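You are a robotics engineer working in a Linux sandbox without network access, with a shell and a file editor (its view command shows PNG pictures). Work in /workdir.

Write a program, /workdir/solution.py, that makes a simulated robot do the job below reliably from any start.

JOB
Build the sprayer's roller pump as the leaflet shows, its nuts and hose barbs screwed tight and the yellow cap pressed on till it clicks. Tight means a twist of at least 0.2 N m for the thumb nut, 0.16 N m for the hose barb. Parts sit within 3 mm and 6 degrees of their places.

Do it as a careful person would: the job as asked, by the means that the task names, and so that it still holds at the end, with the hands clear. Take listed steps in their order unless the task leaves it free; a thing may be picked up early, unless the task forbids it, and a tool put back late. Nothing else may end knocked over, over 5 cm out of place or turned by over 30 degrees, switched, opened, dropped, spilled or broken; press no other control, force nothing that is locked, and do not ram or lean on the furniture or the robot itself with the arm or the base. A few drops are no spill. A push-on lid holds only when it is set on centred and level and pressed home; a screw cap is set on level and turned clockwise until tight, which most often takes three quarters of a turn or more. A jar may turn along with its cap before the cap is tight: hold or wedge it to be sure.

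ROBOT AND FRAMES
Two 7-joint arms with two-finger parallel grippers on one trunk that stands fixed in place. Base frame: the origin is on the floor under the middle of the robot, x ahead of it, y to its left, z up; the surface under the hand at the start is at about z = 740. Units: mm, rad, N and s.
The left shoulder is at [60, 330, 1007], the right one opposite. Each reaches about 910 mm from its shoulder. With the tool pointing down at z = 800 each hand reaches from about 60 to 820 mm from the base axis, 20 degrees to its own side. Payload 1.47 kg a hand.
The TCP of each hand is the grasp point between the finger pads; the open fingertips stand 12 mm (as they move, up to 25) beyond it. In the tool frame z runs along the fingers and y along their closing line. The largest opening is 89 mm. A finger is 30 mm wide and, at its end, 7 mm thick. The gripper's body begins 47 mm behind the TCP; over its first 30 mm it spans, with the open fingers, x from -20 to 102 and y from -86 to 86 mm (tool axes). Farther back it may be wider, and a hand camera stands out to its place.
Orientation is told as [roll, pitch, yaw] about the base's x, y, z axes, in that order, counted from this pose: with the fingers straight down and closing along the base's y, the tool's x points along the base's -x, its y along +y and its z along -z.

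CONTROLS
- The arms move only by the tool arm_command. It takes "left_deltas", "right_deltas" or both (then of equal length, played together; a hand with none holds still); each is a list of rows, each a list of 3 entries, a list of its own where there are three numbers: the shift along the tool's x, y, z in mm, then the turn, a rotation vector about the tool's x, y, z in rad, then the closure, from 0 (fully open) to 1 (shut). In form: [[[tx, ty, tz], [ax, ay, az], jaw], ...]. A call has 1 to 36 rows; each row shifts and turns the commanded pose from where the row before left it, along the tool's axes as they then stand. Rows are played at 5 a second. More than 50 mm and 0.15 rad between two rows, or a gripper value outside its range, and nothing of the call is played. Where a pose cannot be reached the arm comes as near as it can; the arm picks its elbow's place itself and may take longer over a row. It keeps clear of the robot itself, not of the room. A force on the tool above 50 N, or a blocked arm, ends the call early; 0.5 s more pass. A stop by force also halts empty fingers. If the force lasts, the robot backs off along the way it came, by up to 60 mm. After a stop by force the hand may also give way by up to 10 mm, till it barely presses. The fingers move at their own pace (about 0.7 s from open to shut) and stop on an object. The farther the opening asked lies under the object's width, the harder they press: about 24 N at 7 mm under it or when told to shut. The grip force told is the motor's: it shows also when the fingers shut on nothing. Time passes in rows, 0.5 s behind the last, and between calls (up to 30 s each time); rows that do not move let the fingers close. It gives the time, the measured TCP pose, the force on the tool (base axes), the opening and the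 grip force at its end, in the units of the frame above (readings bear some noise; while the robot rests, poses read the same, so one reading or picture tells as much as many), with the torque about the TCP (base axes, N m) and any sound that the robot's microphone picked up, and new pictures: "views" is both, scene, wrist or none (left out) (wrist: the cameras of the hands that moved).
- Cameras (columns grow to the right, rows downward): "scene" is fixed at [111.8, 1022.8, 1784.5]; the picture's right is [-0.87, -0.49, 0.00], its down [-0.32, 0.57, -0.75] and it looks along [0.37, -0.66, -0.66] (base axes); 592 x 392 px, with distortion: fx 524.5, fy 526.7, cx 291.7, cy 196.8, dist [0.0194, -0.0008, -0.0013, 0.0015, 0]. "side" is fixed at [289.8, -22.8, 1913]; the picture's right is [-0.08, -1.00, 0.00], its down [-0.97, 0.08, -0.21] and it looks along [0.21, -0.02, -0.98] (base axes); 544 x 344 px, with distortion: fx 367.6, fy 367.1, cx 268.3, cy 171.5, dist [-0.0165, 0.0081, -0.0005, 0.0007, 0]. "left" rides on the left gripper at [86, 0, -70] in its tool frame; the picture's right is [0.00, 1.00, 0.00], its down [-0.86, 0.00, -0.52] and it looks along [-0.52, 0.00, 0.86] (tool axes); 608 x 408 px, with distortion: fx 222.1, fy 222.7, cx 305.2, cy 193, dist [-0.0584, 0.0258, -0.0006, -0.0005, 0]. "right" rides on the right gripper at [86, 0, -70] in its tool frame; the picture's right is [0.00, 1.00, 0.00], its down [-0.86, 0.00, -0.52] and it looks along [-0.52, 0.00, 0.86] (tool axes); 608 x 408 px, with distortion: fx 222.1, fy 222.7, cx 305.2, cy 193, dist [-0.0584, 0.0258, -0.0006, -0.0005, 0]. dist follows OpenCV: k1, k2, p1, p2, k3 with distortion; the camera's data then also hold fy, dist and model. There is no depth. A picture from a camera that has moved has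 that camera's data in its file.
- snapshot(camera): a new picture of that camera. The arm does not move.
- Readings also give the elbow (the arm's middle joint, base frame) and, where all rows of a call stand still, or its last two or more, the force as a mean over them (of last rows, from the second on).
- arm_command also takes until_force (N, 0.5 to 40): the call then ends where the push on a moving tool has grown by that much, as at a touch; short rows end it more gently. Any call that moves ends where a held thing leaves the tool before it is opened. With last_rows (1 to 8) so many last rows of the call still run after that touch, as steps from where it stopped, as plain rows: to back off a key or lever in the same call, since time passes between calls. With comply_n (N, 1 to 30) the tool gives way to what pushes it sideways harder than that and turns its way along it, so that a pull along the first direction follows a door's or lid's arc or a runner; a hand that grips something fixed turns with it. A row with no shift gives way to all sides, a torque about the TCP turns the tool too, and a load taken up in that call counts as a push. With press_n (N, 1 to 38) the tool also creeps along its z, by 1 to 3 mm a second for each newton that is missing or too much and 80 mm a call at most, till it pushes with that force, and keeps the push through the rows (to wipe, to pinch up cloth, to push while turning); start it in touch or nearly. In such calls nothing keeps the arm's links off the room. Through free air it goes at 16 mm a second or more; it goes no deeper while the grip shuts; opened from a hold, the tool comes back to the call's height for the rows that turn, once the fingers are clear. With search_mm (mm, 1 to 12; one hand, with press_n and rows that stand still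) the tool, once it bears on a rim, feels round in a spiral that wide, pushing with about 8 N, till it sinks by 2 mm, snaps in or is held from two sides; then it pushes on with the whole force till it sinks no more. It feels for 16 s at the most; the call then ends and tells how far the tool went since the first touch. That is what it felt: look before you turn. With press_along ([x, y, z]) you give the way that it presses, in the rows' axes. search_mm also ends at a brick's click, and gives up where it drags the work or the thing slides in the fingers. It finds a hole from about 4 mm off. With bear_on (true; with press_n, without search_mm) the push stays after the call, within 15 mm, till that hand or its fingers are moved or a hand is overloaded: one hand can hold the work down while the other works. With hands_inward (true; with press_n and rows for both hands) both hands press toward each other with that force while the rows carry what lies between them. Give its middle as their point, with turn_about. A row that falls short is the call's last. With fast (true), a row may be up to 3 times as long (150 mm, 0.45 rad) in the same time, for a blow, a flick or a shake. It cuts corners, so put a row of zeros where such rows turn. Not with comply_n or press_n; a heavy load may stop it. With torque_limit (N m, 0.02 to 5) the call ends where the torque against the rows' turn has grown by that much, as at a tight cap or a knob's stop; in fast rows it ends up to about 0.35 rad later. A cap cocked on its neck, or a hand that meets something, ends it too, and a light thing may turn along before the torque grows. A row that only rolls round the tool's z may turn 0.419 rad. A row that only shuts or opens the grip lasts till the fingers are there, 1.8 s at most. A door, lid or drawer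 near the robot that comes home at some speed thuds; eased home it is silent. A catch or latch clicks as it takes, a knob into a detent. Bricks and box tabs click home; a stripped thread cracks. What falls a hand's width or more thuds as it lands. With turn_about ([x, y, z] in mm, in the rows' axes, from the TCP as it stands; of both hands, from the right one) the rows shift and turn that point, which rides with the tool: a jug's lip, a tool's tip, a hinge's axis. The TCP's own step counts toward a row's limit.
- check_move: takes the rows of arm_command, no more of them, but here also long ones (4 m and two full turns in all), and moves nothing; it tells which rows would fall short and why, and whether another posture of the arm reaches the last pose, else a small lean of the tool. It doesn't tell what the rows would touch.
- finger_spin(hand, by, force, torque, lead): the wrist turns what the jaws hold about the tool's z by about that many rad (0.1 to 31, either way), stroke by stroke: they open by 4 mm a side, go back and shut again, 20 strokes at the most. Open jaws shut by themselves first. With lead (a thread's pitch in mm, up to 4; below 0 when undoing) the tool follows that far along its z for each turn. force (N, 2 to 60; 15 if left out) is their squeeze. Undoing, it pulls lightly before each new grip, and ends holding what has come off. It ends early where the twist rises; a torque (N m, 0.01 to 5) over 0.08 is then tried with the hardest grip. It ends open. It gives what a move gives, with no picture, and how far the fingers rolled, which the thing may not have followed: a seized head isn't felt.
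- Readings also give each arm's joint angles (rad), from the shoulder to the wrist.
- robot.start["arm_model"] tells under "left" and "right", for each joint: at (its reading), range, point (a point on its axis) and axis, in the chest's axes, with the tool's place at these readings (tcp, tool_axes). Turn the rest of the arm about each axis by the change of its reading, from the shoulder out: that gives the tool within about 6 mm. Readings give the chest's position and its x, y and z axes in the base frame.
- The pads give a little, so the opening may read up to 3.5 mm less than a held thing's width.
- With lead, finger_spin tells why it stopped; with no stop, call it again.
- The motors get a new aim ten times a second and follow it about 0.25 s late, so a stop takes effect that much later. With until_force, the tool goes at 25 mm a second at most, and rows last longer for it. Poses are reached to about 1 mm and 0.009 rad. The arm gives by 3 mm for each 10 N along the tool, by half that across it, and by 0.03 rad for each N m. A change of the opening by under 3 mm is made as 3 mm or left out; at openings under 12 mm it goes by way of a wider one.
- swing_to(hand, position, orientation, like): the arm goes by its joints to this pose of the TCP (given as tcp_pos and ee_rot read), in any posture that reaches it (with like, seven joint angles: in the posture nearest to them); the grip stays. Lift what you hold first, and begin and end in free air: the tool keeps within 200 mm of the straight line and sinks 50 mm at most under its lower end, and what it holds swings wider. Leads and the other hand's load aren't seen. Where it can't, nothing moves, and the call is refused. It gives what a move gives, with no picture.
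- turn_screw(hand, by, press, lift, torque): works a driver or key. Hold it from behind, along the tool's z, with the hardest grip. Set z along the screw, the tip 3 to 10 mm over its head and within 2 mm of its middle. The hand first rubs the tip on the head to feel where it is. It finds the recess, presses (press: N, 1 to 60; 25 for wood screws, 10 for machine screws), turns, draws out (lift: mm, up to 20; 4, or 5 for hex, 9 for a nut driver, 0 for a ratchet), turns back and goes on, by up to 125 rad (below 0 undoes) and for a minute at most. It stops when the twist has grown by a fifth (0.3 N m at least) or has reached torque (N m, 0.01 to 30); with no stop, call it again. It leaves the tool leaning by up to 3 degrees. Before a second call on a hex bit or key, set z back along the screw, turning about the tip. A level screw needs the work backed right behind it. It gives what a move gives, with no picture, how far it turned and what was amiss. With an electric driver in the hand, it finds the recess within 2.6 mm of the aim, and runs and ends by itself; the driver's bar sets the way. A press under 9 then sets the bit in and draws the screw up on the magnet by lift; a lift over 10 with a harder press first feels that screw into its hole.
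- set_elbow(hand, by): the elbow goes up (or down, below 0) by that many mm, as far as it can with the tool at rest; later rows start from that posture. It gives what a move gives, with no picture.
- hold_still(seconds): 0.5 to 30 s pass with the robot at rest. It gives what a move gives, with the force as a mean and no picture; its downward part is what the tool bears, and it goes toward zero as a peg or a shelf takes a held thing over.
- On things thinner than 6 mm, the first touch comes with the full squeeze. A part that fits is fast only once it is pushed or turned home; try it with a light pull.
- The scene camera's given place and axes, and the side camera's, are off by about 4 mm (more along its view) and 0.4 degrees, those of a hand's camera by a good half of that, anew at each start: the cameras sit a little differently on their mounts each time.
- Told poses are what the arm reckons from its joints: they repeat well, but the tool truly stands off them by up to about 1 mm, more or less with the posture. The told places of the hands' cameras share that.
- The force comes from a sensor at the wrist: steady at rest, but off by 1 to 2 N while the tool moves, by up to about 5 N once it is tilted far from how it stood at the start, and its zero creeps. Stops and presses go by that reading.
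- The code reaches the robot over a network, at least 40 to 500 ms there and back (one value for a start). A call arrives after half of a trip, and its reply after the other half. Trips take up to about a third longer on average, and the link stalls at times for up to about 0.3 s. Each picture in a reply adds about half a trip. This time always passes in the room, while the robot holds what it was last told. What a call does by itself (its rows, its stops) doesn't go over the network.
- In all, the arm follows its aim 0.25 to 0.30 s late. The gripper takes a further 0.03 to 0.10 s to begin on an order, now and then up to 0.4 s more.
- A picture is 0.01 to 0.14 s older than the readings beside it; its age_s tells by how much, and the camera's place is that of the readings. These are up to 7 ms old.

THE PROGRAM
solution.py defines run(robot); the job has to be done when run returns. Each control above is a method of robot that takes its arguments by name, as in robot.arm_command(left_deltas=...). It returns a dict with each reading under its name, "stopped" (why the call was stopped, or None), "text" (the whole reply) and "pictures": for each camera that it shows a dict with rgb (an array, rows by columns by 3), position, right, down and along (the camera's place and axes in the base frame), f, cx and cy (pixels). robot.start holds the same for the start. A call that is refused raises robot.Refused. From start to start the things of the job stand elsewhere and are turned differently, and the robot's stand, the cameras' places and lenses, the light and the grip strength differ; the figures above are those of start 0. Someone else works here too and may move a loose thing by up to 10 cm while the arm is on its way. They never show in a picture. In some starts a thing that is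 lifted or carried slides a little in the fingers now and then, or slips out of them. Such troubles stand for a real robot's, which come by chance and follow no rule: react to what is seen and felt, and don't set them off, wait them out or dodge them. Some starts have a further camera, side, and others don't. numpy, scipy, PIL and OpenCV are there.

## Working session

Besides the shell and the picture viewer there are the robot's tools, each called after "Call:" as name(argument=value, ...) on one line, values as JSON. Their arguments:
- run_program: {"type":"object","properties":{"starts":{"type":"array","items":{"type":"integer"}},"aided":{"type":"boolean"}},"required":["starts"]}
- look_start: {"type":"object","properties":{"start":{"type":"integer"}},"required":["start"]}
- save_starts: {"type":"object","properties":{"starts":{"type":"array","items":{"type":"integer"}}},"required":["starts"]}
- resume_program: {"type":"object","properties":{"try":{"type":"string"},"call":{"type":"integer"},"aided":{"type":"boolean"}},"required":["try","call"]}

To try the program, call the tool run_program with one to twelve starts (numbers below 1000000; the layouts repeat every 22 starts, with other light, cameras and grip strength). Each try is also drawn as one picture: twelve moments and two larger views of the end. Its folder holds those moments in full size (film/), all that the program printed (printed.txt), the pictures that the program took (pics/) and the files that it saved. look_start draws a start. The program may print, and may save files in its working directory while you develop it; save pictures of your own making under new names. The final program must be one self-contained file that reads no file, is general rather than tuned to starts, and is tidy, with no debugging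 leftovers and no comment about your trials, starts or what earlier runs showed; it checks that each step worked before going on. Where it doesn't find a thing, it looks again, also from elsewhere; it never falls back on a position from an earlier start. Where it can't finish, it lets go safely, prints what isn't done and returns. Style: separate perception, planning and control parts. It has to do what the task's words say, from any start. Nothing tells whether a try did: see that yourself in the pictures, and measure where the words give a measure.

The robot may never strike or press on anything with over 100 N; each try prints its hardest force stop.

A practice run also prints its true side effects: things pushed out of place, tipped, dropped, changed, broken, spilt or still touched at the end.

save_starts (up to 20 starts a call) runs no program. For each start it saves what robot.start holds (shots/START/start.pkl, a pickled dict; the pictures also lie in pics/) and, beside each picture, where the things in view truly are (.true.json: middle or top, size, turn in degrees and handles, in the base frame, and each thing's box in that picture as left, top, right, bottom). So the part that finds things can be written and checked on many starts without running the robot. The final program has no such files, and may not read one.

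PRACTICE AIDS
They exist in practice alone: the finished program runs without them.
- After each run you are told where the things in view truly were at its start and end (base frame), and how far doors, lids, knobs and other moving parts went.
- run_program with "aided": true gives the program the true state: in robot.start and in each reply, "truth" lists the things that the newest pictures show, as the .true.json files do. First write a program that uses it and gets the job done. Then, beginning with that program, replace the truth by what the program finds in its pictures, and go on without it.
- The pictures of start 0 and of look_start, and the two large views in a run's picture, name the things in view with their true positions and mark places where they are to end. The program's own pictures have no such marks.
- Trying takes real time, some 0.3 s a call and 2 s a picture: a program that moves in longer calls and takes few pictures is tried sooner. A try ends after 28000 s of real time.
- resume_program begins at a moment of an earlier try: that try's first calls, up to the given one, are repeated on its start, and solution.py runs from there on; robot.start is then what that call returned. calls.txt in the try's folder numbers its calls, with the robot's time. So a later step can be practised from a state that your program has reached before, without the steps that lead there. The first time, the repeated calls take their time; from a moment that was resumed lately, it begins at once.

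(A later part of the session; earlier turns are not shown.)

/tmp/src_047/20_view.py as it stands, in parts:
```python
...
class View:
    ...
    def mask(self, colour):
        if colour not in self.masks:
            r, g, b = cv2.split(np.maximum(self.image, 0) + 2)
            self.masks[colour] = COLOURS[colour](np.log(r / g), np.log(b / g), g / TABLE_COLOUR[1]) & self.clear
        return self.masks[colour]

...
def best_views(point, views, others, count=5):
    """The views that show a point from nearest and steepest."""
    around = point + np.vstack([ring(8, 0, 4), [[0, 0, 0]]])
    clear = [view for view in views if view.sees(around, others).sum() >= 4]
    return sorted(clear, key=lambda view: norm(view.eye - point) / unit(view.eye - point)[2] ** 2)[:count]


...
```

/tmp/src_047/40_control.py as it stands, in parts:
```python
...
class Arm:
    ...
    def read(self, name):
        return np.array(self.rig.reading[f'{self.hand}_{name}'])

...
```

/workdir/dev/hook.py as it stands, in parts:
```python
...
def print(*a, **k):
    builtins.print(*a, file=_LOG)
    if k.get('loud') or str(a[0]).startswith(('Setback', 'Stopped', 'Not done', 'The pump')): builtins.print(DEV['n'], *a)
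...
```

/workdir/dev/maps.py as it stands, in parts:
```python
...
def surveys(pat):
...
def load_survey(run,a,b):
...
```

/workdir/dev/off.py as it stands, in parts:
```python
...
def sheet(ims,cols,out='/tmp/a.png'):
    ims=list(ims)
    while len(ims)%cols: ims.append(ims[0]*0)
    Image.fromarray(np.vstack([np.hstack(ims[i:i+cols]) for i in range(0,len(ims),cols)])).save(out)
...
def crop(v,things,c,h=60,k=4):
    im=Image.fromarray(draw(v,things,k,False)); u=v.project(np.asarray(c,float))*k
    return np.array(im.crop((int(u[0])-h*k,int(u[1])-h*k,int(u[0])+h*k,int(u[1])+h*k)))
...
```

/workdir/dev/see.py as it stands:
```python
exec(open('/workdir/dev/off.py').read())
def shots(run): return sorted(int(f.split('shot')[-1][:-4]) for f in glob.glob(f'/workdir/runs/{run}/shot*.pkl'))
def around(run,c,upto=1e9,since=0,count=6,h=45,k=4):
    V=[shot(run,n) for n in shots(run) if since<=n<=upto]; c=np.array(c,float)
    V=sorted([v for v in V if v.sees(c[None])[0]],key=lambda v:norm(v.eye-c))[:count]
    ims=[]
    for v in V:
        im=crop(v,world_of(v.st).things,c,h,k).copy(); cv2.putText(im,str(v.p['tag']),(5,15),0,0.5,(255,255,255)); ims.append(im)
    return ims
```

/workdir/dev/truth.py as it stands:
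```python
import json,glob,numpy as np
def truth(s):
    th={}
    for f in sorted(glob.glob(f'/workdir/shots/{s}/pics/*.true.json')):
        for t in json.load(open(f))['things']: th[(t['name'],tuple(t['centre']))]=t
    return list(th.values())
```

```bash
cd /workdir; cat src/20_view.py src/25_world.py
```

```text
# ======================================================================================================================
# Perception
# ======================================================================================================================

TABLE_COLOUR = np.array([92.0, 118.0, 102.0])
DOUBTFUL, PERCHED, LIKELY, SURE = 0.7, 0.75, 0.98, 1.15
FAILED_FITS = (ValueError, cv2.error)  # raised where pictures show too little to work on
MOUNT_SPREAD = np.array([2.5, 2.5, 2.5, 0.005, 0.005, 0.005])

# Tests on a pixel's redness log(R/G), blueness log(B/G) and brightness (the table's is 1), after white balance.
COLOURS = {
    'table': lambda red, blue, light: red < -0.125,
    'pale': lambda red, blue, light: ((red > -0.125) & (red < 0.125 - 0.2 * blue) & (blue > -0.28 - 0.7 * red)
                                      & (light > np.clip(0.9 + 1.5 * blue - red, 0.5, 0.78))),
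    'ivory': lambda red, blue, light: (red > -0.125) & (red < 0.15) & (blue < 0.01) & (blue > -0.3) & (light > 0.8),
    'dark': lambda red, blue, light: (red > -0.125) & (red < 0.2) & (blue > -0.3) & (light < 0.82),
    'yellow': lambda red, blue, light: (red > -0.1) & (blue < -0.27) & (blue < -0.13 - 1.7 * red) & (light > 0.3),
    'wood': lambda red, blue, light: (red > 0.11) & (blue < -0.08) & (blue > -0.13 - 1.7 * red) & (light > 0.8),
    'brown': lambda red, blue, light: (red > 0.08) & (blue < 0.2 - 0.55 * red) & (light < 1.05),
    'grey': lambda red, blue, light: abs(red) < 0.125,
    'shiny': lambda red, blue, light: (red > -0.1) & (blue > -0.15 - 0.9 * red) & (light > 0.7),
    'orange': lambda red, blue, light: (red > 0.25) & (blue < -0.3 * red) & (blue > -0.13 - 1.7 * red),
    'red': lambda red, blue, light: (red > 0.5) & (blue > -0.3),
}


class Camera:
    """A hand's camera: its pose in the tool frame, as told and as now known, and its last known colour balance."""

    def __init__(self, picture, tool):
        axes = np.column_stack([picture['right'], picture['down'], picture['along']])
        self.told_mount = inverse(tool) @ frame(picture['position'], Rotation.from_matrix(axes).as_matrix())
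        self.mount, self.gain = self.told_mount, np.ones(3)

    def balance(self, rgb):
        """Sets the gains that give the table its known colour, if enough of it shows."""
        pixels = rgb[::2, ::2].reshape(-1, 3) + 1.0
        pixels = pixels[pixels[:, 1] > 35]
        green = np.log(pixels[:, 1] / pixels[:, 0]) + 0.5 * np.log(pixels[:, 1] / pixels[:, 2])
        greenest = np.sort(green)[-1000:].min(initial=1)
        if greenest > 0.15:
            self.gain = TABLE_COLOUR / np.median(pixels[green > greenest - 0.15], axis=0)


class View:
    """One picture of a hand's camera, rid of its distortion."""

    def __init__(self, picture, camera, tool, width):
        self.camera, self.tool, self.width = camera, tool, width
        self.lens = np.array([[picture['f'], 0, picture['cx']], [0, picture['fy'], picture['cy']], [0, 0, 1]])
        self.size = picture['rgb'].shape[1::-1]
        camera.balance(picture['rgb'])
        source, _ = cv2.initUndistortRectifyMap(self.lens, np.asarray(picture['dist'], float), None, self.lens,
                                                self.size, cv2.CV_32FC2)
        image = cv2.remap((picture['rgb'] * camera.gain).astype(np.float32), source, None, cv2.INTER_CUBIC)
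        self.image = cv2.GaussianBlur(image, (0, 0), 0.6)
        self.inside = ((source > 0) & (source < np.subtract(self.size, 1))).all(axis=2)
        self.remount()

    def remount(self):
        """Takes over the camera's place on its mount as now known."""
        self.pose = self.tool @ self.camera.mount
        self.eye = self.pose[:3, 3]
        self.matrix = self.lens @ inverse(self.pose)[:3]
        covered = (~self.inside).astype(np.uint8)
        for solid in gripper(round(self.width)).solids[:6]:
            cv2.fillConvexPoly(covered, self.silhouette(apply(self.tool @ GRIPPER_IN_TOOL, solid.corners())), 1)
        covered[int(0.86 * self.size[1]):] = 1
        covered[0] = covered[:, 0] = covered[:, -1] = 1
        self.clear = cv2.dilate(covered, np.ones((7, 7), np.uint8)) == 0
        self.masks = {}

    def project(self, points):
        seen = points @ self.matrix[:, :3].T + self.matrix[:, 3]
        return seen[..., :2] / np.maximum(seen[..., 2:], 1)

    def silhouette(self, points):
        return cv2.convexHull(self.project(points).round().clip(-5000, 5000).astype(np.int32))

    def places(self, points):
        """Where points fall in the flattened picture; points outside it fall on its border."""
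        u, v, w = self.matrix[:, :3] @ points.reshape(-1, 3).T + self.matrix[:, 3:]
        w = np.maximum(w, 1)
        columns = np.minimum(np.maximum(u / w + 0.5, 0), self.size[0] - 1).astype(np.int32)
        rows = np.minimum(np.maximum(v / w + 0.5, 0), self.size[1] - 1).astype(np.int32)
        return (rows * self.size[0] + columns).reshape(points.shape[:-1])

    def rays(self, pixels):
        flat = (np.asarray(pixels, float) - self.lens[:2, 2]) / np.diag(self.lens)[:2]
        return unit(np.concatenate([flat, np.ones_like(flat[..., :1])], axis=-1)) @ self.pose[:3, :3].T

    def at_height(self, pixels, z):
        rays = self.rays(pixels)
        return self.eye + rays * (z - self.eye[2]) / np.minimum(rays[..., 2:], -0.05)

    def mask(self, colour):
        if colour not in self.masks:
            r, g, b = cv2.split(np.maximum(self.image, 0) + 2)
            self.masks[colour] = COLOURS[colour](np.log(r / g), np.log(b / g), g / TABLE_COLOUR[1]) & self.clear
        return self.masks[colour]

    def sees(self, points, others=()):
        """Which points show in the picture, covered neither by the gripper nor by other things."""
        seen = self.clear.take(self.places(points))
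        for other in others:
            if seen.any():
                seen[seen] = ~other.hides(points[seen], self.eye)
        return seen

    def nearest_edges(self, pixels, normals, span):
        """Offsets (px) along the normals to the picture's nearest strong edges, and the strengths of these."""
        offsets = np.arange(-round(2 * span) - 2, round(2 * span) + 3) / 2
        profile = 0
        for side in (-1, 0, 1):
            line = (pixels + side * normals[:, ::-1] * [-1, 1])[:, None] + normals[:, None] * offsets[:, None]
            profile = profile + cv2.remap(self.image, line.astype(np.float32), None, cv2.INTER_CUBIC) / 3
        slope = norm(profile[:, 2:] - profile[:, :-2])
        before, here, after = slope[:, :-2], slope[:, 1:-1], slope[:, 2:]
        offsets = offsets[2:-2]
        merit = np.where((here > before) & (here >= after), np.sqrt(here) * np.exp(-(offsets / span) ** 2 / 0.72), 0)
        best = np.arange(len(pixels)), merit.argmax(axis=1)
        bend = np.minimum(before[best] - 2 * here[best] + after[best], -1e-6)
        fine = np.clip(0.25 * (before[best] - after[best]) / bend, -0.5, 0.5)
        in_shade = np.maximum(1, np.sqrt(200 / (norm(profile[:, 2:-2][best]) + 20)))
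        return offsets[best[1]] + fine, np.where(merit[best] > 0, here[best] * in_shade, 0)


def in_the_way(thing, others, eye):
    """The other things that come near the line of sight to a thing."""
    middle = thing.middle
    length = norm(eye - middle)
    toward = (eye - middle) / length
    near = []
    for other in others:
        away = other.middle - middle
        miss = norm(away - toward * np.clip(away @ toward, 0, length))
        if other is not thing and miss < other.kind.shape.reach + thing.kind.shape.reach:
            near.append(other)
    return near


def outline(thing, view, others):
    """The thing's edges that the view shows, as points and tangents."""
    eye = apply(inverse(thing.pose), view.eye)
    points, tangents = thing.kind.shape.edges(eye)
    shown = view.sees(apply(thing.pose, points))
    shown[shown] = ~thing.kind.shape.hides(points[shown], eye)
    points, tangents = apply(thing.pose, points[shown]), tangents[shown] @ thing.pose[:3, :3].T
    shown = view.sees(points, in_the_way(thing, others, view.eye))
    return points[shown], tangents[shown]


def edge_equations(thing, view, points, tangents, span):
    """How far the picture's edges lie from the thing's, and how that changes as the thing or the camera moves."""
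    pixels = view.project(points)
    along = unit(view.project(points + 0.1 * tangents) - pixels)
    normals = along[:, ::-1] * [1, -1]
    misses, strengths = view.nearest_edges(pixels, normals, span)
    pull = np.column_stack([np.sum((view.project(points + 0.1 * axis) - pixels) * normals, 1) / 0.1
                            for axis in (X, Y, Z)])
    by_thing = np.hstack([pull, np.cross(points - thing.middle, pull)])
    axes = view.pose[:3, :3]
    by_camera = -np.hstack([pull @ axes, np.cross(points - view.eye, pull) @ axes])
    return misses, np.clip((strengths - 4) / 14, 0, 1), by_thing, by_camera


def resting_spread(thing, place=6.0, height=0.4):
    """How far a thing on a level top may be off, as a 6x6 covariance of shift and turn."""
    spread = np.diag([place ** 2, place ** 2, height ** 2, 0.003 ** 2, 0.003 ** 2, 0])
    standing = abs(thing.axis[2]) > 0.99
    if not standing or thing.kind.period:
        spread[5, 5] = 0.15 ** 2
    if not standing:
        tipping = unit(np.cross(Z, thing.axis))
        spread[3:, 3:] += 0.02 ** 2 * np.outer(tipping, tipping)
        if thing.kind is ROTOR:
            spread[3:, 3:] += 0.15 ** 2 * np.outer(thing.axis, thing.axis)
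    return spread + 1e-8 * np.eye(6)


def fit(things, spread, views, others=(), spans=(5, 3.5, 2.5, 1.5, 1.5), camera=None):
    """Moves the things, and the camera on its mount if one is given, until their edges lie on the pictures' edges.

    spread is the covariance of the things' shifts and turns. Returns the share of the edges that are borne out.
    """
    size = 6 * len(things) + 6
    stiffness = np.linalg.inv(block_diag(spread, np.diag(MOUNT_SPREAD ** 2)))
    moved, borne_out = np.zeros(size), 0.0
    if camera:
        moved[-6:] = np.concatenate(offset(np.eye(4), inverse(camera.told_mount) @ camera.mount))
    for span in spans:
        rows, misses, weights = [], [], []
        for (k, thing), view in itertools.product(enumerate(things), views):
            points, tangents = outline(thing, view, [*things, *others])
            if len(points) > 3:
                zoom = max(1.0, view.lens[0, 0] / norm(thing.middle - view.eye)) if span > 2 else 1.0
                miss, weight, by_thing, by_camera = edge_equations(thing, view, points, tangents, span * zoom)
                row = np.zeros((len(points), size))
                row[:, 6 * k:6 * k + 6] = by_thing
                row[:, -6:] = by_camera * (view.camera is camera)
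                rows.append(row / zoom), misses.append(miss / zoom), weights.append(weight)
        if not rows:
            return 0.0
        rows, misses, weights = np.vstack(rows), np.concatenate(misses), np.concatenate(weights)
        step = np.zeros(size)
        for _ in range(6):
            trust = weights / (1 + ((misses - rows @ step) / (0.25 * span)) ** 2)
            step = np.linalg.solve(rows.T @ (rows * trust[:, None]) + stiffness,
                                   rows.T @ (trust * misses) - stiffness @ moved)
        moved += step
        for thing, own in zip(things, step.reshape(-1, 6)):
            thing.pose = shifted(turned(thing.pose, own[3:], thing.middle), own[:3])
        if camera:
            camera.mount = camera.mount @ frame(step[-6:-3], turn(step[-3:]))
            for view in views:
                view.remount()
        borne_out = float(np.mean(weights * (abs(misses - rows @ step) < 0.9)))
    return borne_out


def colour_share(colour, points, views, others=()):
    """For each point, the share of the views in which it shows in this colour."""
    hits, counts = np.zeros((2, *points.shape[:-1]))
    for view in views:
        places = view.places(points)
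        seen = view.sees(points[0], others)[None] if others else view.clear.take(places)
        hits, counts = hits + (seen & view.mask(colour).take(places)), counts + seen
    return (hits + 0.005) / (counts + 0.01)


def likeness(spots, poses, views, others=()):
    """How well poses agree with the pictures' colours, 1 at best. A single pose may have others in front of it."""
    score = 1.0
    for colour, points, weight in spots:
        points = points @ poses[:, :3, :3].transpose(0, 2, 1) + poses[:, None, :3, 3]
        share = colour_share(colour, points, views, others)
        score = score - abs(weight) * (1 - share if weight > 0 else share ** 3).mean(axis=1)
    return score


def wrong_ends(thing, views):
    """How strongly the views show a hole where the thing has a closed end, or none where it has one: 0 to 1."""
    wrong, weights, radius = 0.0, 0.1, max(thing.kind.bores, default=0)
    for bore, z, outward in zip(thing.kind.bores, (0, thing.kind.height), (-1, 1)):
        inner, rim = (apply(thing.pose, ring(r, z, 8)) for r in (0.5 * radius, radius + 2))
        for view in views:
            weight = max(0.0, outward * unit(view.eye - rim.mean(axis=0)) @ thing.axis - 0.3) * view.sees(rim).all()
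            darkest, around = (view.image[..., 1].take(view.places(points)) for points in (inner, rim))
            hollow = darkest.min() < 0.7 * np.median(around)
            wrong, weights = wrong + weight * (hollow != (bore > 0)), weights + weight
    return wrong / weights


def examine(thing, views, others, place=6.0):
    """Fits a resting thing to the views. Returns how well its edges, and how well its colours, are borne out."""
    edges = fit([thing], resting_spread(thing, place), views, others)
    tall = [other for other in others if other.kind.height > 50]
    return edges - 0.4 * wrong_ends(thing, views), likeness(thing.kind.spots, thing.pose[None], views, tall)[0]


def bright_disc(centre, radius, view, others):
    """The middle of a bright level disc within a few mm of a point; None if too little of its rim shows."""
    spokes = ring(1, 0, 36)
    spokes = spokes[view.sees(centre + (radius + 1) * spokes + 2 * Z, others)]
    if len(spokes) < 24:
        return None
    centres = centre + np.array([(x, y, 0) for x, y in itertools.product(np.linspace(-4.5, 4.5, 37), repeat=2)])
    inner, outer = (cv2.remap(view.image[..., 1], view.project(centres[:, None] + r * spokes).astype(np.float32), None,
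                              cv2.INTER_LINEAR) for r in (radius - 0.6, radius + 0.6))
    return centres[(inner - outer).mean(axis=1).argmax()]


def best_views(point, views, others, count=5):
    """The views that show a point from nearest and steepest."""
    around = point + np.vstack([ring(8, 0, 4), [[0, 0, 0]]])
    clear = [view for view in views if view.sees(around, others).sum() >= 4]
    return sorted(clear, key=lambda view: norm(view.eye - point) / unit(view.eye - point)[2] ** 2)[:count]


def blobs(colour, view, reach, explained=None):
< truncated lines 283-315 >
... of sight, that agrees best with the views; and its likeness."""
    poses = []
    for rotation in rotations:
        middle = rotation @ kind.spots[0][1].mean(axis=0)
        lift = level - (kind.shape.corners @ rotation[2]).min()
        poses.append(frame(view.at_height(pixel, lift + middle[2]) - middle, rotation))
    poses = np.array(poses)
    for stage, step in enumerate(np.geomspace(max(6, kind.shape.reach / 5), 1.5, 3 + int(kind.shape.reach / 50))):
        poses = np.repeat(poses, 9, axis=0)
        poses[:, :2, 3] += np.tile(list(itertools.product((-step, 0, step), repeat=2)), (len(poses) // 9, 1))
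        scores = likeness(kind.spots, poses, views)
        poses = poses[np.argsort(-scores)[:max(60 >> stage, 8)]]
    return Thing(kind, poses[0]), float(scores.max())


def overlap(thing, others):
    """The greatest share of a thing that lies inside one of the others."""
    inner = apply(thing.pose, thing.kind.spots[0][1])
    return max((np.mean(other.distance(inner) < -1.5) for other in others), default=0.0)


def apart(thing, others):
    return overlap(thing, others) <= 0.1


def borne(thing, others):
    """Whether the table or another thing lies right under the thing's lowest points."""
    corners = thing.corners
    lowest = corners[corners[:, 2] < corners[:, 2].min() + 1]
    return lowest[0, 2] < TABLE + 2 or any(other.distance(lowest.mean(axis=0)) < 3 for other in others)


def anywhere(point):
    return 230 < point[0] < 1000 and abs(point[1]) < 900


def recognise(kinds, view, pixel, views, others):
    """The resting thing of one of the kinds that best explains the views near a pixel's line of sight; its score."""
    levels = levels_under(view.at_height(pixel, TABLE + 20), others)
    guesses = [guess_rest(kind, rotations, level, view, pixel, views[:4])
               for kind in kinds for rotations in kind.rests() for level in levels]
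    guesses = [(thing, score) for thing, score in guesses if borne(thing, others) and apart(thing, others)]
    least = max([0.5] + [score for _, score in guesses]) - 0.3
    scores = {thing: examine(thing, views, others) for thing, score in guesses if score > least}
    if not scores:
        return None, 0.0

    def merit(thing):
        return scores[thing][0] + scores[thing][1] / 2

    best = max(scores, key=merit)
    if scores[best][0] < 0.6 and sum(scores[best]) > DOUBTFUL:
        scores.update({thing: examine(thing, views, others) for thing in best.slid() if apart(thing, others)})
        best = max(scores, key=merit)
    return best, sum(scores[best])


def detect(kinds, views, known, trust=anywhere, enough=1):
    """Finds resting things of some kinds that share a colour. Returns them with their scores, the surest first.

    trust tells for a point how much a find there counts, from 0 to 1.
    If the patches of that colour do not yield enough, it goes on to what is left of them, for things may touch.
    """
    colour, reach = kinds[0].colour, max(kind.shape.reach for kind in kinds)
    found, sure = [], []
    for leftovers in (False, True):
        explained = [thing for thing in known + sure if thing.kind.colour == colour] if leftovers else None
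        seeds = [(view, pixel) for view in views if len(sure) < enough
                 for pixel in blobs(colour, view, reach, explained)]
        tried = []
        for view, pixel in sorted(seeds, key=lambda seed: seed[0].rays(seed[1])[2]):
            spot, others = view.at_height(pixel, TABLE + 20), known + sure
            if len(sure) == enough or not trust(spot) or sum(norm(spot - other) < 0.5 * reach for other in tried) > 1:
                continue
            if any(other.hides(spot[None] - 10 * unit(view.eye - spot), view.eye)[0]
                   for other in others if other.kind.colour == colour or other.kind.height > 30):
                continue
            tried.append(spot)
            witnesses = best_views(spot, views, known) or [view]
            thing, score = recognise(kinds, view, pixel, witnesses, others)
            score *= trust(thing.middle) if thing else 0
            if score > DOUBTFUL:
                found.append((score if len(witnesses) > 1 else min(score, LIKELY), thing))
                sure += [thing] * int(found[-1][0] > SURE)
    distinct = []
    for score, thing in sorted(found, key=lambda pair: -pair[0]):
        if apart(thing, [other for _, other in distinct]):
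            distinct.append((score, thing))
    return distinct


def perched_pose(kind, pump, views, others, random):
    """The pose over the pump, at any tilt, that agrees best with the views' colours: a narrowing random search."""
    zone = (-70, -105, FACE - 10), (70, 105, FACE + 55)
    middles, turns = random.uniform(*zone, (12000, 3)), Rotation.from_rotvec(np.zeros((12000, 3)))
    for step in (8, 8, 6, 4, 3, 2, 1.4, 1, 0):
        poses = np.tile(np.eye(4), (len(middles), 1, 1))
        poses[:, :3, :3], poses[:, :3, 3] = turns.as_matrix(), middles - turns.apply(kind.shape.middle)
        scores = likeness(SPOTS_ON_PUMP.get(kind, kind.spots), pump.pose @ poses, views)
        scores -= kind.two_ended & (poses[:, 2, 2] < 0)
        for other in (other for other in others if other.kind.colour == kind.colour):
            scores -= other.distance(apply(pump.pose, middles)) < 5
        best = np.repeat(np.argsort(-scores)[:50], 80)
        middles = np.clip(middles[best] + random.normal(0, step / 2, (len(best), 3)), *zone)
        turns = Rotation.from_rotvec(random.normal(0, step / 10, (len(best), 3))) * turns[best]
    return pump.pose @ poses[best[0]]


def find_perched(kind, places, pump, views, others):
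    """The thing that best explains the views if it rests on top of the pump or at one of the places; its score."""
    random, scores = np.random.default_rng(), {}

    def weigh(pose, spin):
        thing = Thing(kind, turned(pose, spin, apply(pose, kind.shape.middle)))
        edges = [fit([thing], np.diag([3, 3, 3, 0.2, 0.2, 0.2]) ** 2, views, others) for _ in range(2)][-1]
        colours = likeness(SPOTS_ON_PUMP.get(kind, kind.spots), thing.pose[None], views)[0]
        scores[thing] = edges - 0.4 * wrong_ends(thing, views) + colours / 2 - 2 * overlap(thing, others)

    guess = perched_pose(kind, pump, views, others, random)
    for spin in np.array([0 * X, 2 * X, X, -X, Y, -Y]) * np.pi / 2:
        weigh(guess, guess[:3, :3] @ spin)
    level = [frame([*apply(guess, kind.shape.middle)[:2], pump.pose[2, 3] + FACE + z]) for z in (0, PLATE_THICKNESS)]
    for place, spin in itertools.product(places + level, np.unique(kind.period * np.arange(3) / 3)):
        weigh(place, spin * Z)
    for _ in range(15):
        weigh(max(scores, key=scores.get).pose, random.normal(0, 0.25, 3))
    best = max(scores, key=scores.get)
    return best.base_down(), scores[best]


class Bench:
    """The table top as far as the views show it, with the leaflet and whatever else stands about on it."""

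    PITCH, CORNER = 5.0, np.array([150.0, -950.0, TABLE])

    def __init__(self, views):
        self.cells = self.grid(190, 400) + self.CORNER
        bare = np.any([view.mask('table').take(view.places(self.cells)) for view in views], axis=0)
        labels, _ = ndimage.label(ndimage.binary_opening(bare, iterations=2))
        top = self.cells[labels == 1 + np.bincount(labels.ravel(), minlength=2)[1:].argmax()]
        self.top = Prism(cv2.convexHull(top[:, :2].astype(np.float32))[:, 0], -1e4, 1e4)
        self.covered = ~bare & (self.top.distance(self.cells) < 0)

    def grid(self, *counts):
        return np.moveaxis(np.indices((*counts, 1)), 0, -1)[:, :, 0] * self.PITCH

    def holds(self, points, margin=10):
        return self.top.distance(np.asarray(points)) < -margin

    def leaflet(self):
        """The leaflet is known by its foot edge, with covered table behind it and bare table before and beside it."""
        half, finds = LEAFLET_WIDTH / 2 - self.PITCH, []
        for yaw in np.radians(np.arange(-45, 46)):
            local = (self.grid(101, 101) - [50 * self.PITCH, 50 * self.PITCH, 0]) @ turn(Z * yaw)
            under = box(0, 40, -half, half, -1, 1).distance(local) < 0
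            around = (box(-25, 40, -half - 25, half + 25, -1, 1).distance(local) < 0) & ~under
            scores = cv2.filter2D(self.covered.astype(np.float32), -1, under / under.sum() - around / around.sum())
            finds.append((scores.max(), yaw, self.cells.reshape(-1, 3)[scores.argmax()]))
        score, yaw, place = max(finds, key=lambda find: find[0])
        return [Thing(TENT, frame(place - 2 * heading(yaw), turn(Z * yaw)) @ LEAFLET_STANDING)] * int(score > 0.6)

    def clutter(self, known):
        """Columns over the wider patches of covered table that no known thing explains."""
        unexplained = self.covered.copy()
        for thing in known:
            shadow = Prism(cv2.convexHull(thing.corners[:, :2].astype(np.float32))[:, 0], -1e4, 1e4)
            unexplained[unexplained] = shadow.distance(self.cells[unexplained]) > (90 if thing.kind is TENT else 15)
        labels, count = ndimage.label(ndimage.binary_opening(unexplained, np.ones((9, 9))))
        plans = [cv2.convexHull(self.cells[labels == 1 + k, :2].astype(np.float32))[:, 0] for k in range(count)]
        return [Thing(Kind('clutter', 1, Shape([Prism(plan, 0, 200)]), 'pale'), frame(TABLE * Z)) for plan in plans]


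class World:
    """What is known of the bench: the pump, the parts in it, the loose parts, and the things to keep clear of."""

    def __init__(self, pump):
        self.pump, self.bench = pump, None
        self.fixtures, self.clutter, self.seated, self.loose, self.doubtful = [], [], [], [], []

    @property
    def things(self):
        return [self.pump, *self.seated, *self.fixtures, *self.loose]

    @property
    def rotor(self):
        return next(thing for thing in self.seated if thing.kind is ROTOR)

    def besides(self, *things):
        return [other for other in self.things if other not in things]

    def lacking(self, kind):
        return kind.count - sum(thing.kind is kind for thing in self.things)

    def trust(self, point):
        """How much a find at a point counts: nothing off the table or in the leaflet, less amid unknown things."""
        in_leaflet = any(other.distance(point) < 3 for other in self.fixtures if other.kind is TENT)
        if in_leaflet or not self.bench.holds(point):
            return 0.0
        return 0.8 if any(patch.distance(point) < 20 for patch in self.clutter) else 1.0

    def add_found(self, kinds, views, into):
        """Looks for things of some kinds in the views and adds as many as are lacking."""
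        for _, group in itertools.groupby(kinds, key=lambda kind: kind.colour):
            group = [kind for kind in group if self.lacking(kind)]
            if group:
                for score, thing in detect(group, views, self.things, self.trust, sum(map(self.lacking, group))):
                    (into if score > LIKELY and self.lacking(thing.kind) else self.doubtful).append(thing)

    def add_perched(self, kind, places, views):
        """Looks for a part that has come to rest on top of the pump or sticks at one of the places. Returns success."""
        close = best_views(apply(self.pump.pose, (SHAFT_TOP + 5) * Z), views, [], 8)
        thing, score = find_perched(kind, places, self.pump, close, self.things)
        self.loose += [thing] * int(score > PERCHED)
        return score > PERCHED

    def perched(self, kind):
        return [thing for thing in self.loose if thing.kind is kind and thing.middle[2] > TABLE + FACE - 15]

    def map_bench(self, views):
        """Finds everything on the bench that is not yet in the pump."""
        self.bench = Bench(views)
        self.fixtures, self.clutter, self.loose, self.doubtful = self.bench.leaflet(), [], [], []
        self.add_found((ROLLER_RACK, ROTOR_BLOCK), views, self.fixtures)
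        self.add_found(LARGE_PARTS, views, self.loose)
        self.clutter = self.bench.clutter(self.things)
        self.add_found(SMALL_PARTS, views, self.loose)
        self.fixtures += self.bench.clutter(self.things)

    def confirm(self, thing, views):
        """Fits a loose part to close views, tipped over if that suits them better. Returns whether it is there."""
        others = self.besides(thing)
        edges = examine(thing, views, others, 3.0)[0]
        for rival in list(thing.other_rests()) if thing.kind.bores else []:
            if (more := examine(rival, views, others)[0]) > edges + 0.1:
                thing.pose, edges = rival.pose, more
        bare = colour_share('table', apply(thing.pose, thing.kind.spots[0][1])[None], views).mean()
        return edges > 0.4 and bare < 0.2

    def end_face_share(self, thing, views):
        """How much of a sunken part's end face shows in its colour; what is hidden counts half."""
        colour, radius = END_FACES[thing.kind]
        points = apply(thing.pose, ring(radius, thing.kind.height, 24))
        return colour_share(colour, points[None], views, self.besides(thing)).mean()

    def locate_rollers(self, views):
        """Finds where each seated roller stands in its slot."""
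        offsets = {thing: [] for thing in self.seated if thing.kind is ROLLER}
        for view in views:
            self.locate_pump([view])
            for roller, seen in offsets.items():
                top = bright_disc(apply(roller.pose, ROLLER.height * Z), 8.2, view, [self.pump, self.rotor])
                seen += [] if top is None else [top - self.rotor.middle]
        for roller, seen in offsets.items():
            if seen:
                roller.pose[:2, 3] = (self.rotor.middle + np.median(seen, axis=0))[:2]

    def calibrate(self, views):
        """Finds how a camera sits on its mount, from its views of the bare pump body from all sides."""
        for _ in range(5):
            self.pump.pose[2, 3] = TABLE
            fit([self.pump], resting_spread(self.pump, height=0.05), views, spans=(12, 9, 7, 5, 3.5, 2.5, 1.5, 1.5),
                camera=views[0].camera)

    def locate_pump(self, views, others=()):
        """Fits the pump and the parts in it to the views, as one piece but for the rotor's turn and a little play."""
        things = [self.pump] + [thing for thing in self.seated if thing.kind in (ROTOR, PLATE)]
        spread = np.kron(np.ones((len(things),) * 2), np.diag([2.0, 2.0, 1.5, 0, 0, 0]) ** 2)
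        play = {PUMP: (0.01, 0.002), ROTOR: (0.15, 0.1), PLATE: (0.3, 0.01)}
        spread += block_diag(*[np.diag([shift, shift, 0.05, 0.001, 0.001, spin]) ** 2
                               for shift, spin in (play[thing.kind] for thing in things)])
        before = self.pump.pose
        borne_out = fit(things, spread, views, [*self.besides(*things), *others], spans=(3, 2.5, 1.5, 1.5))
        for thing in self.seated:
            if thing not in things:
                thing.pose = self.pump.pose @ inverse(before) @ thing.pose
        return borne_out
```

```bash
cd /workdir; cat dev/x13.py; cat dev/plain.py dev/off.py | head -150; for s in 309 314; do grep -n "found\|map" runs/048_start$s/log.txt | cut -c1-420 | tail -12; done
```

```text
def run(robot):
    try:
        rig = Rig(robot); b = Builder(rig, find_pump(rig)); DEV['b'] = b; b.survey(); w = b.world; rng = np.random.default_rng()
        for kind in (SEAL, BEARING):
            t = next(t for t in w.loose if t.kind is kind)
            t.pose = t.pose @ frame(kind.height * Z, turn(X * np.pi))
            G = [g for g in neat_grasps(t) if g.tool[2, 0] > 0.6]
            plans = [p for h in b.rig.arms for p in itertools.islice(b.planner.onto_table(h, t, G, [h], True), 8)]
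            if not plans: t.rest_at(t.pose); print('Setback: no plan', kind.name); continue
            plan = plans[rng.integers(len(plans))]
            if b.hands.pick(plan): b.hands.set_down(plan.release); print('Setback: no, stood', fmt(t))
        for _ in range(2):
            pickle.dump(state(b), open(f"state{DEV['n']}.pkl", 'wb')); b.survey()
            for t in w.loose:
                if t.kind in (SEAL, BEARING, BARB): note('found', t)
        b.open_seats = [s for s in SEATS if s.kind is SEAL]
        for kind in (SEAL, BEARING):
            for _ in range(3):
                T = [t for t in w.loose if t.kind is kind]
                if not T or T[0].axis[2] > .99: break
                plan = b.planner.plan(T, [s for s in SEATS if s.kind is kind], b.hands.arm.hand)
                if plan and b.hands.pick(plan): b.hands.set_down(plan.release)
            print('Setback: no, ends', kind.name, [fmt(t) for t in T])
    except Exception: print(traceback.format_exc(), loud=True)
exec(open('/workdir/dev/off.py').read())
import json
MOUNT=frame(CAMERA_IN_TOOL,Rotation.from_matrix(np.column_stack([[0,1,0],[-.857,0,-.515],[-.515,0,.857]])).as_matrix())
def pic(run,name):
    p=json.load(open(f'/workdir/runs/{run}/pics/{name}.json')); p['rgb']=cv2.imread(f'/workdir/runs/{run}/pics/{name}.png')[...,::-1].copy()
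    R=Rotation.from_matrix(np.column_stack([p['right'],p['down'],p['along']])).as_matrix()
    return p,frame(p['position'],R)@inverse(MOUNT)
def names(run,a,b):
    return [n for n in sorted((f.split('/')[-1][:-4] for f in glob.glob(f'/workdir/runs/{run}/pics/*t.png')),key=lambda n:int(n.split('_')[0])) if a<=int(n.split('_')[0])<=b]
def views_of(run,ns,cams,width=89):
    V=[]
    for n in ns:
        p,tool=pic(run,n); h=n.split('_')[1]
        if h not in cams: cams[h]=Camera(p,tool)
        v=View(p,cams[h],tool,width); v.rgb=np.clip(v.image,0,255).astype(np.uint8); v.hand=h; v.name=n; V.append(v)
    return V
def start_world(run):
    cams={}; V0=views_of(run,['000_left','000_right'],cams); pump=detect([PUMP],V0,[])[0][1]; w=World(pump)
    V=views_of(run,names(run,1,60)[:20],cams)
    w.calibrate(V[6:10]); w.calibrate(V[16:20])
    for v in V: v.remount()
    return w,V,cams
def arms_of():
    s=pickle.load(open('/workdir/shots/3/start.pkl','rb')); chest=frame(s['chest position'],np.transpose(s['chest axes']))
    return {h:Kinematics(s['arm_model'][h],chest) for h in SIDES}
import sys,pickle,glob,time
sys.path.insert(0,'/workdir/dev')
for f in sorted(glob.glob('/workdir/src/*.py')): exec(compile(open(f).read(),f,'exec'))
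from truth import truth
from PIL import Image
np.set_printoptions(precision=2,suppress=True,linewidth=160)
def tool_of(r,h): return frame(r[h+'_tcp_pos'],Rotation.from_euler('xyz',r[h+'_ee_rot']).as_matrix()@TOOL_DOWN)
def load(run):
    cams={}; V=[]
    for p in pickle.load(open(f'/workdir/runs/{run}/shots.pkl','rb')):
        if p['cam'] not in cams: cams[p['cam']]=Camera(p,tool_of(p['read'],p['cam']))
        v=View(p,cams[p['cam']],tool_of(p['read'],p['cam']),p['read'][p['cam']+'_width']); v.rgb=np.clip(v.image,0,255).astype(np.uint8); v.tag=p.get('tag'); v.hand=p['cam']; V.append(v)
    return V,cams
def draw(v,things,sc=2,label=True):
    im=cv2.resize(v.rgb,None,fx=sc,fy=sc,interpolation=cv2.INTER_CUBIC)
    for t in things:
        P,_=outline(t,v,things)
        if len(P):
            uv=v.project(P)
            for u in uv: cv2.circle(im,tuple(int(a) for a in (u+.5)*sc-.5),1 if sc>2 else 0,(0,255,255) if t.kind.colour!='pale' else (255,0,255),-1)
            if label: cv2.putText(im,t.kind.name[:6],tuple(int(a) for a in uv.min(0)*sc),0,0.35,(255,255,255))
    return im
def sheet(ims,cols,out='/tmp/a.png'):
    ims=list(ims)
    while len(ims)%cols: ims.append(ims[0]*0)
    Image.fromarray(np.vstack([np.hstack(ims[i:i+cols]) for i in range(0,len(ims),cols)])).save(out)
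PAL={'table':(0,90,0),'pale':(255,255,255),'yellow':(255,255,0),'dark':(60,60,200),'wood':(255,150,80),'brown':(120,60,0),'red':(255,0,0)}
def classes(v):
    im=np.zeros_like(v.rgb); im[v.clear]=(255,0,255)
    for k,c in PAL.items(): im[v.mask(k)]=c
    return im
STARTS=(0,3,5,6,8,10,14,15,19,21)
NAMES={'slotted rotor':ROTOR,'pump roller':ROLLER,'end plate':PLATE,'shaft seal':SEAL,'pump bearing':BEARING,'thumb nut':NUT,'hose barb':BARB,'shaft cap':CAP}
def true_things(s):
    out=[]
    for t in truth(s):
        k=NAMES[t['name']]; c=np.array(t['centre']); 
        th=Thing(k,frame(c-Z*k.height/2,turn(Z*np.radians(t['yaw'])+(Z*np.pi/4 if k is PLATE else 0)*0))); th.tilt=t['tilt']; th.c=c; out.append(th)
    return out
def fmt(t,sc=None): return f"{t.kind.name[:6]}{'' if sc is None else '[%.2f]'%sc}({t.pose[0,3]:.1f},{t.pose[1,3]:.1f},{t.pose[2,3]:.1f}"+(f" tilt {np.degrees(tilt_of(t.pose)):.0f}" if tilt_of(t.pose)>.1 else f" y{np.degrees(wrap(azimuth(t.pose[:3,0]),t.kind.period)):.1f}" if t.kind.period else '')+")"
def crop(v,things,c,h=60,k=4):
    im=Image.fromarray(draw(v,things,k,False)); u=v.project(np.asarray(c,float))*k
    return np.array(im.crop((int(u[0])-h*k,int(u[1])-h*k,int(u[0])+h*k,int(u[1])+h*k)))
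def shot(run,n,state=None):
    import os
    p=pickle.load(open(f'/workdir/runs/{run}/shot{n}.pkl','rb'))
    if 'png' in p: p['rgb']=cv2.imdecode(p['png'],1)
    ns=sorted(int(f.split('state')[-1][:-4]) for f in glob.glob(f'/workdir/runs/{run}/state*.pkl'))
    st=p.get('st') or pickle.load(open(f'/workdir/runs/{run}/state{state or max([k for k in ns if k<n] or ns[:1])}.pkl','rb'))
    h=p['cam']; c=Camera(p,np.eye(4)); _,_,c.mount,c.gain=st['arms'][h]
    v=View(p,c,tool_of(p['read'],h),p['read'][h+'_width']); v.rgb=np.clip(v.image,0,255).astype(np.uint8); v.p=p; v.st=st; v.hand=h
    return v
PARTS=LARGE_PARTS+SMALL_PARTS
KINDS={k.name:k for k in PARTS+(PUMP,ROLLER_RACK,ROTOR_BLOCK,TENT)}
def world_of(s):
    w=World(Thing(PUMP,s['pump']))
    un=lambda ts:[Thing(KINDS[n] if pl is None else Kind('clutter',1,Shape([Prism(pl,0,200)]),'pale'),p) for n,p,pl in ts]
    w.bench=Bench.__new__(Bench); w.bench.top=s['top'] is not None and Prism(s['top'],-1e4,1e4); w.bench.patches=[]
    w.fixtures,w.loose,w.seated=un(s['fixtures']),un(s['loose']),un(s['seated']); return w
24:   # map ['pump body(599.8,99.9,740.0 y0.0)', 'leaflet(793.0,75.0,740.0 tilt 90)', 'rack(559.6,-159.4,739.4 y-0.1)', 'block(549.9,315.1,739.5 y0.2)', 'clutter(0.0,0.0,740.0)', 'clutter(0.0,0.0,740.0)', 'rotor(725.9,123.2,739.9 y-8.0)', 'end plate(612.1,466.5,740.3 y-24.1)', 'roller(674.4,-221.9,739.7)', 'roller(466.7,5.9,740.1)', 'roller(464.3,-300.7,739.6)', 'roller(441.1,-36.3,740.1)', 'roller(737.6,-175.3,739.8
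53:71 REFUSED swing_to was refused: it found no way there; nothing moved {'hand': 'left', 'position': [654.3283019409187, 300.67220268106973, 837.4726268244158], 'orientation': [5.1193819084804915e-05, -0.5756482048771349, -0.7854666854880106], 'like': [-0.020776928630170978, 0.4109591924058817, 0.0, 2.0144609911611004, 0.9743487594512024, 0.4943132451253413, 1.509234091607559]}
85:   # map ['pump body(599.8,99.9,740.0 y0.0)', 'leaflet(793.0,75.0,740.0 tilt 90)', 'rack(559.7,-159.1,739.5 y-0.1)', 'block(549.4,315.0,739.6 y-0.0)', 'clutter(0.0,0.0,740.0)', 'clutter(0.0,0.0,740.0)', 'clutter(0.0,0.0,740.0)', 'rotor(725.6,123.4,740.2 y-7.9)', 'end plate(612.0,466.2,739.9 y-24.1)', 'roller(674.5,-221.8,739.8)', 'roller(737.6,-174.9,740.1)', 'roller(467.3,5.6,740.3)', 'roller(416.2,-150.1,740.1)'
86:   # found bearing(664.0,287.3,757.3 tilt 90) err [ 0.02 -0.42 -0.73] tilt 90 yaw 45.0
87:   # found hose barb(738.2,-259.5,756.5 tilt 98)
88:   # found hose barb(615.3,-404.4,755.6 tilt 97)
89:   # found seal(359.0,181.6,757.2 tilt 90) err [ 0.05 -0.55  0.23] tilt 90 yaw 90.0
112:   # map ['pump body(599.8,99.9,740.0 y0.0)', 'leaflet(793.0,75.0,740.0 tilt 90)', 'rack(558.7,-160.1,739.5 y-0.2)', 'block(550.1,314.8,739.3 y0.1)', 'clutter(0.0,0.0,740.0)', 'clutter(0.0,0.0,740.0)', 'clutter(0.0,0.0,740.0)', 'clutter(0.0,0.0,740.0)', 'rotor(725.5,123.4,740.2 y-8.0)', 'end plate(612.6,466.4,739.1 y-24.2)', 'roller(673.7,-222.4,739.9)', 'roller(440.8,-36.6,739.6)', 'roller(463.6,-301.0,739.9)', 
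113:   # found hose barb(614.3,-405.2,755.6 tilt 97)
114:   # found seal(350.7,181.7,757.2 tilt 90) err [-0.26 -0.33  0.2 ] tilt 90 yaw 90.0
115:   # found hose barb(737.6,-259.0,756.7 tilt 97)
24:   # map ['pump body(600.8,199.0,740.0 y-0.4)', 'leaflet(828.0,160.1,740.0 tilt 90)', 'rack(559.7,-60.7,739.8 y-0.2)', 'block(551.4,414.9,738.8 y-0.4)', 'clutter(0.0,0.0,740.0)', 'clutter(0.0,0.0,740.0)', 'clutter(0.0,0.0,740.0)', 'rotor(374.6,275.2,738.7 y-7.7)', 'end plate(583.9,611.8,740.0 y-24.2)', 'roller(753.7,184.4,739.7)', 'roller(728.7,112.5,739.7)', 'roller(786.8,-150.4,740.2)', 'roller(678.5,-72.4,740.0
49:67 REFUSED swing_to was refused: it found no way there; nothing moved {'hand': 'left', 'position': [646.0871217803941, 409.2016006661015, 972.4596632473481], 'orientation': [0.00011747686362095777, -0.5760359266890417, -2.09455698711069], 'like': [-0.3088996679142122, 0.9469067008724271, 0.0, 0.6396785038122709, 0.4097090192827315, 1.9707162765980533, 0.8196450336682739]}
81:   # map ['pump body(600.8,199.0,740.0 y-0.4)', 'leaflet(828.0,155.1,740.0 tilt 90)', 'rack(559.8,-60.0,739.9 y-0.2)', 'block(551.8,414.4,739.6 y-0.3)', 'clutter(0.0,0.0,740.0)', 'clutter(0.0,0.0,740.0)', 'clutter(0.0,0.0,740.0)', 'clutter(0.0,0.0,740.0)', 'rotor(374.7,275.0,739.7 y-8.1)', 'end plate(583.9,611.3,740.0 y-24.2)', 'roller(678.8,-72.4,739.6)', 'roller(728.6,112.2,740.0)', 'roller(776.0,-270.4,740.0)',
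82:   # found seal(667.3,462.6,757.5 tilt 90) err [ 0.38 -0.23 -0.51] tilt 90 yaw 16.0
83:   # found hose barb(425.2,62.3,756.6 tilt 98)
84:   # found hose barb(707.3,218.7,756.2 tilt 97)
107:   # map ['pump body(600.8,199.0,740.0 y-0.4)', 'leaflet(828.0,160.1,740.0 tilt 90)', 'rack(559.5,-60.8,740.0 y-0.2)', 'block(552.0,415.4,739.5 y-0.4)', 'clutter(0.0,0.0,740.0)', 'clutter(0.0,0.0,740.0)', 'clutter(0.0,0.0,740.0)', 'clutter(0.0,0.0,740.0)', 'rotor(374.5,275.3,738.6 y-8.1)', 'end plate(584.2,611.7,739.9 y-24.4)', 'roller(728.9,112.5,739.8)', 'roller(641.5,-237.8,740.0)', 'roller(753.9,184.5,739.8)'
108:   # found bearing(595.7,-15.8,771.9 tilt 87) err [ -36.81 -404.88   14.22] tilt 90 yaw 150.0
109:   # found seal(669.1,463.3,757.4 tilt 90) err [ 2.25  0.5  -0.55] tilt 90 yaw 16.0
110:   # found hose barb(424.6,62.2,755.9 tilt 97)
111:   # found hose barb(707.4,219.0,756.3 tilt 97)
```

```bash
cd /workdir; cat dev/maps.py; sed -n '/^def blobs/,/^def guess_rest/p' src/20_view.py; ls runs/048_start314 | tr '\n' ' ' | cut -c1-1500
```

```text
exec(open('/workdir/dev/see.py').read())
import re,os
def surveys(pat):
    out=[]
    for d in sorted(sum([glob.glob(f'/workdir/runs/{p}') for p in pat.split(',')],[])):
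        run=os.path.basename(d); a=None; m=False
        for l in open(d+'/log.txt'):
            if l.startswith('== state'):
                n=int(l.split()[2])
                if m and n-a>30: out.append((run,a,n))
                a=n; m=False
            elif '# map' in l: m=True
    return out
def load_survey(run,a,b):
    st=pickle.load(open(f'/workdir/runs/{run}/state{b}.pkl','rb')); V=[]; T={}; cams={}
    for n in [n for n in shots(run) if a<n<=b][:20]:
        p=pickle.load(open(f'/workdir/runs/{run}/shot{n}.pkl','rb')); p['rgb']=cv2.imdecode(p['png'],1); h=p['cam']
        if h not in cams: cams[h]=c=Camera(p,np.eye(4)); _,_,c.mount,c.gain=st['arms'][h]
        v=View(p,cams[h],tool_of(p['read'],h),p['read'][h+'_width']); v.rgb=np.clip(v.image,0,255).astype(np.uint8); v.p=p; v.st=st; v.hand=h; V.append(v)
        for t in p['truth'] or []:
            for k in [k for k in T if k[0]==t['name'] and norm(np.subtract(k[1],t['centre']))<4]: del T[k]
            T[(t['name'],tuple(t['centre']))]=t
    w=world_of(st); w.fixtures,w.loose=[],[]
    return V,w,[t for t in T.values() if t['name'] in NAMES]
def check(key):
    global detect
    V,w,T=load_survey(*key); SC=[]; _d=detect
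    def detect(*a,**k):
        r=_d(*a,**k); SC.extend(r); return r
    t0=time.process_time(); w.map_bench(V); dt=time.process_time()-t0; detect=_d; out=[]; errs=[]
    for t in T:
        k=NAMES[t['name']]; c=np.array(t['centre'])
        if any(x.kind is k and norm(x.middle-c)<8 for x in w.seated): continue
        m=min([x for x in w.loose if x.kind is k],key=lambda x:norm(x.middle-c),default=None); e=norm(m.middle-c) if m else 99
        errs.append(min(e,5))
        if e>3.2 or abs(np.degrees(tilt_of(m.pose))-t['tilt'])%(180 if k.two_ended else 999)%168>12: out.append(f"{k.name} true {c} {t['tilt']} got {fmt(m) if e<40 else None}")
    return ' '.join(map(str,[key[0][1:],key[1],'%.0fs e%.1f'%(dt,np.mean(errs or [0])),{k.name:w.lacking(k) for k in PARTS+(ROLLER_RACK,ROTOR_BLOCK,TENT) if w.lacking(k)} or '',[fmt(t,sc) for sc,t in SC if t in w.things and sc<1.15] or '',
        ('unused',[fmt(t,sc) for sc,t in SC if t not in w.things and sc>0.9]) if any(t not in w.things and sc>0.9 for sc,t in SC) else '',out or '']))
if __name__=='__main__':
    from multiprocessing import Pool
    cv2.setNumThreads(1)
    keys=surveys(sys.argv[1]); keys=eval(sys.argv[2]) if len(sys.argv)>2 else keys
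    with Pool(2) as p:
        for r in p.imap(check,keys): print(r,flush=True)
def blobs(colour, view, reach, explained=None):
    """The middles of patches of a colour that may be things of some reach.

    With a list of things that explain some of the picture, these are left out and long patches are halved.
    """
    mask = view.mask(colour).astype(np.uint8)
    for thing in explained or []:
        cv2.fillConvexPoly(mask, view.silhouette(thing.corners), 0)
    mask = cv2.morphologyEx(mask, cv2.MORPH_OPEN, np.ones((2 if explained is None else 4,) * 2, np.uint8))
    if colour == 'red':
        mask = cv2.morphologyEx(mask, cv2.MORPH_CLOSE, np.ones((31, 31), np.uint8))
    _, labels, stats, middles = cv2.connectedComponentsWithStats(mask)
    for label in 1 + np.flatnonzero(stats[1:, cv2.CC_STAT_AREA] > 15):
        a, b, c = view.at_height(middles[label] + np.array([[0, 0], [1, 0], [0, 1]]), TABLE + 15)
        size = stats[label, cv2.CC_STAT_AREA] * norm(np.cross(b - a, c - a)) / reach ** 2
        if explained is not None and 2 < size < 8:
            pixels = np.argwhere(labels == label)[:, ::-1]
            along = (pixels - middles[label]) @ np.linalg.eigh(np.cov(pixels.T))[1][:, 1]
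            yield from (pixels[side * along > 0].mean(axis=0) for side in (-1, 1))
        elif 0.15 < size < 4:
            yield middles[label]


def levels_under(point, fixtures):
    """The heights at which something may rest near a point."""
    levels = [TABLE]
    for fixture in fixtures:
        if fixture.distance(np.array([[point[0], point[1], TABLE + 1]]))[0] < 20:
            levels += [TABLE + level for level in fixture.kind.levels]
    return levels


def guess_rest(kind, rotations, level, view, pixel, views):
calls.txt film film.png log.txt pics printed.txt shot101.pkl shot103.pkl shot105.pkl shot107.pkl shot109.pkl shot11.pkl shot111.pkl shot113.pkl shot115.pkl shot117.pkl shot119.pkl shot121.pkl shot123.pkl shot125.pkl shot127.pkl shot129.pkl shot13.pkl shot131.pkl shot133.pkl shot135.pkl shot137.pkl shot141.pkl shot143.pkl shot145.pkl shot147.pkl shot149.pkl shot15.pkl shot151.pkl shot153.pkl shot155.pkl shot157.pkl shot159.pkl shot162.pkl shot17.pkl shot178.pkl shot19.pkl shot21.pkl shot25.pkl shot27.pkl shot29.pkl shot3.pkl shot31.pkl shot33.pkl shot35.pkl shot37.pkl shot39.pkl shot41.pkl shot43.pkl shot46.pkl shot5.pkl shot61.pkl shot7.pkl shot77.pkl shot79.pkl shot81.pkl shot83.pkl shot85.pkl shot87.pkl shot89.pkl shot9.pkl shot91.pkl shot93.pkl shot95.pkl shot99.pkl solution.py state117.pkl state73.pkl 
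```

```bash
cd /workdir; cat > /tmp/edge.py <<'E'
src=open('/workdir/dev/maps.py').read().split("if __name__")[0]; exec(src)
keys=surveys('048*'); print(keys)
ims=[]
for key in keys:
    if key[1]<50: continue
    V,w,T=load_survey(*key)
    t=[t for t in T if t['name']=='pump bearing']
    if not t: print(key,'no truth'); continue
    t=t[-1]; c=np.array(t['centre']); print(key,t['centre'],t['tilt'],t['yaw'])
    B=best_views(c,V,[],5)
    row=[]
    for v in B:
        a=crop(v,[],c,30,3)
        v.rgb=(v.mask('shiny')[...,None]*np.array([200,200,200])+v.mask('orange')[...,None]*np.array([55,0,0])+v.mask('dark')[...,None]*np.array([0,0,55])).astype(np.uint8)
        row+= [a,crop(v,[],c,30,3)]
    ims+=row+[row[0]*0]*(10-len(row))
sheet(ims,10)
E
python /tmp/edge.py
```

```text
[]Traceback (most recent call last):
  File "/tmp/edge.py", line 17, in <module>
    sheet(ims,10)
    ~~~~~^^^^^^^^
  File "<string>", line 26, in sheet
    return _nx.concatenate(arrs, 0, dtype=dtype, casting=casting)
           ~~~~~~~~~~~~~~~^^^^^^^^^^^^^^^^^^^^^^^^^^^^^^^^^^^^^^^
ValueError: need at least one array to concatenate
```

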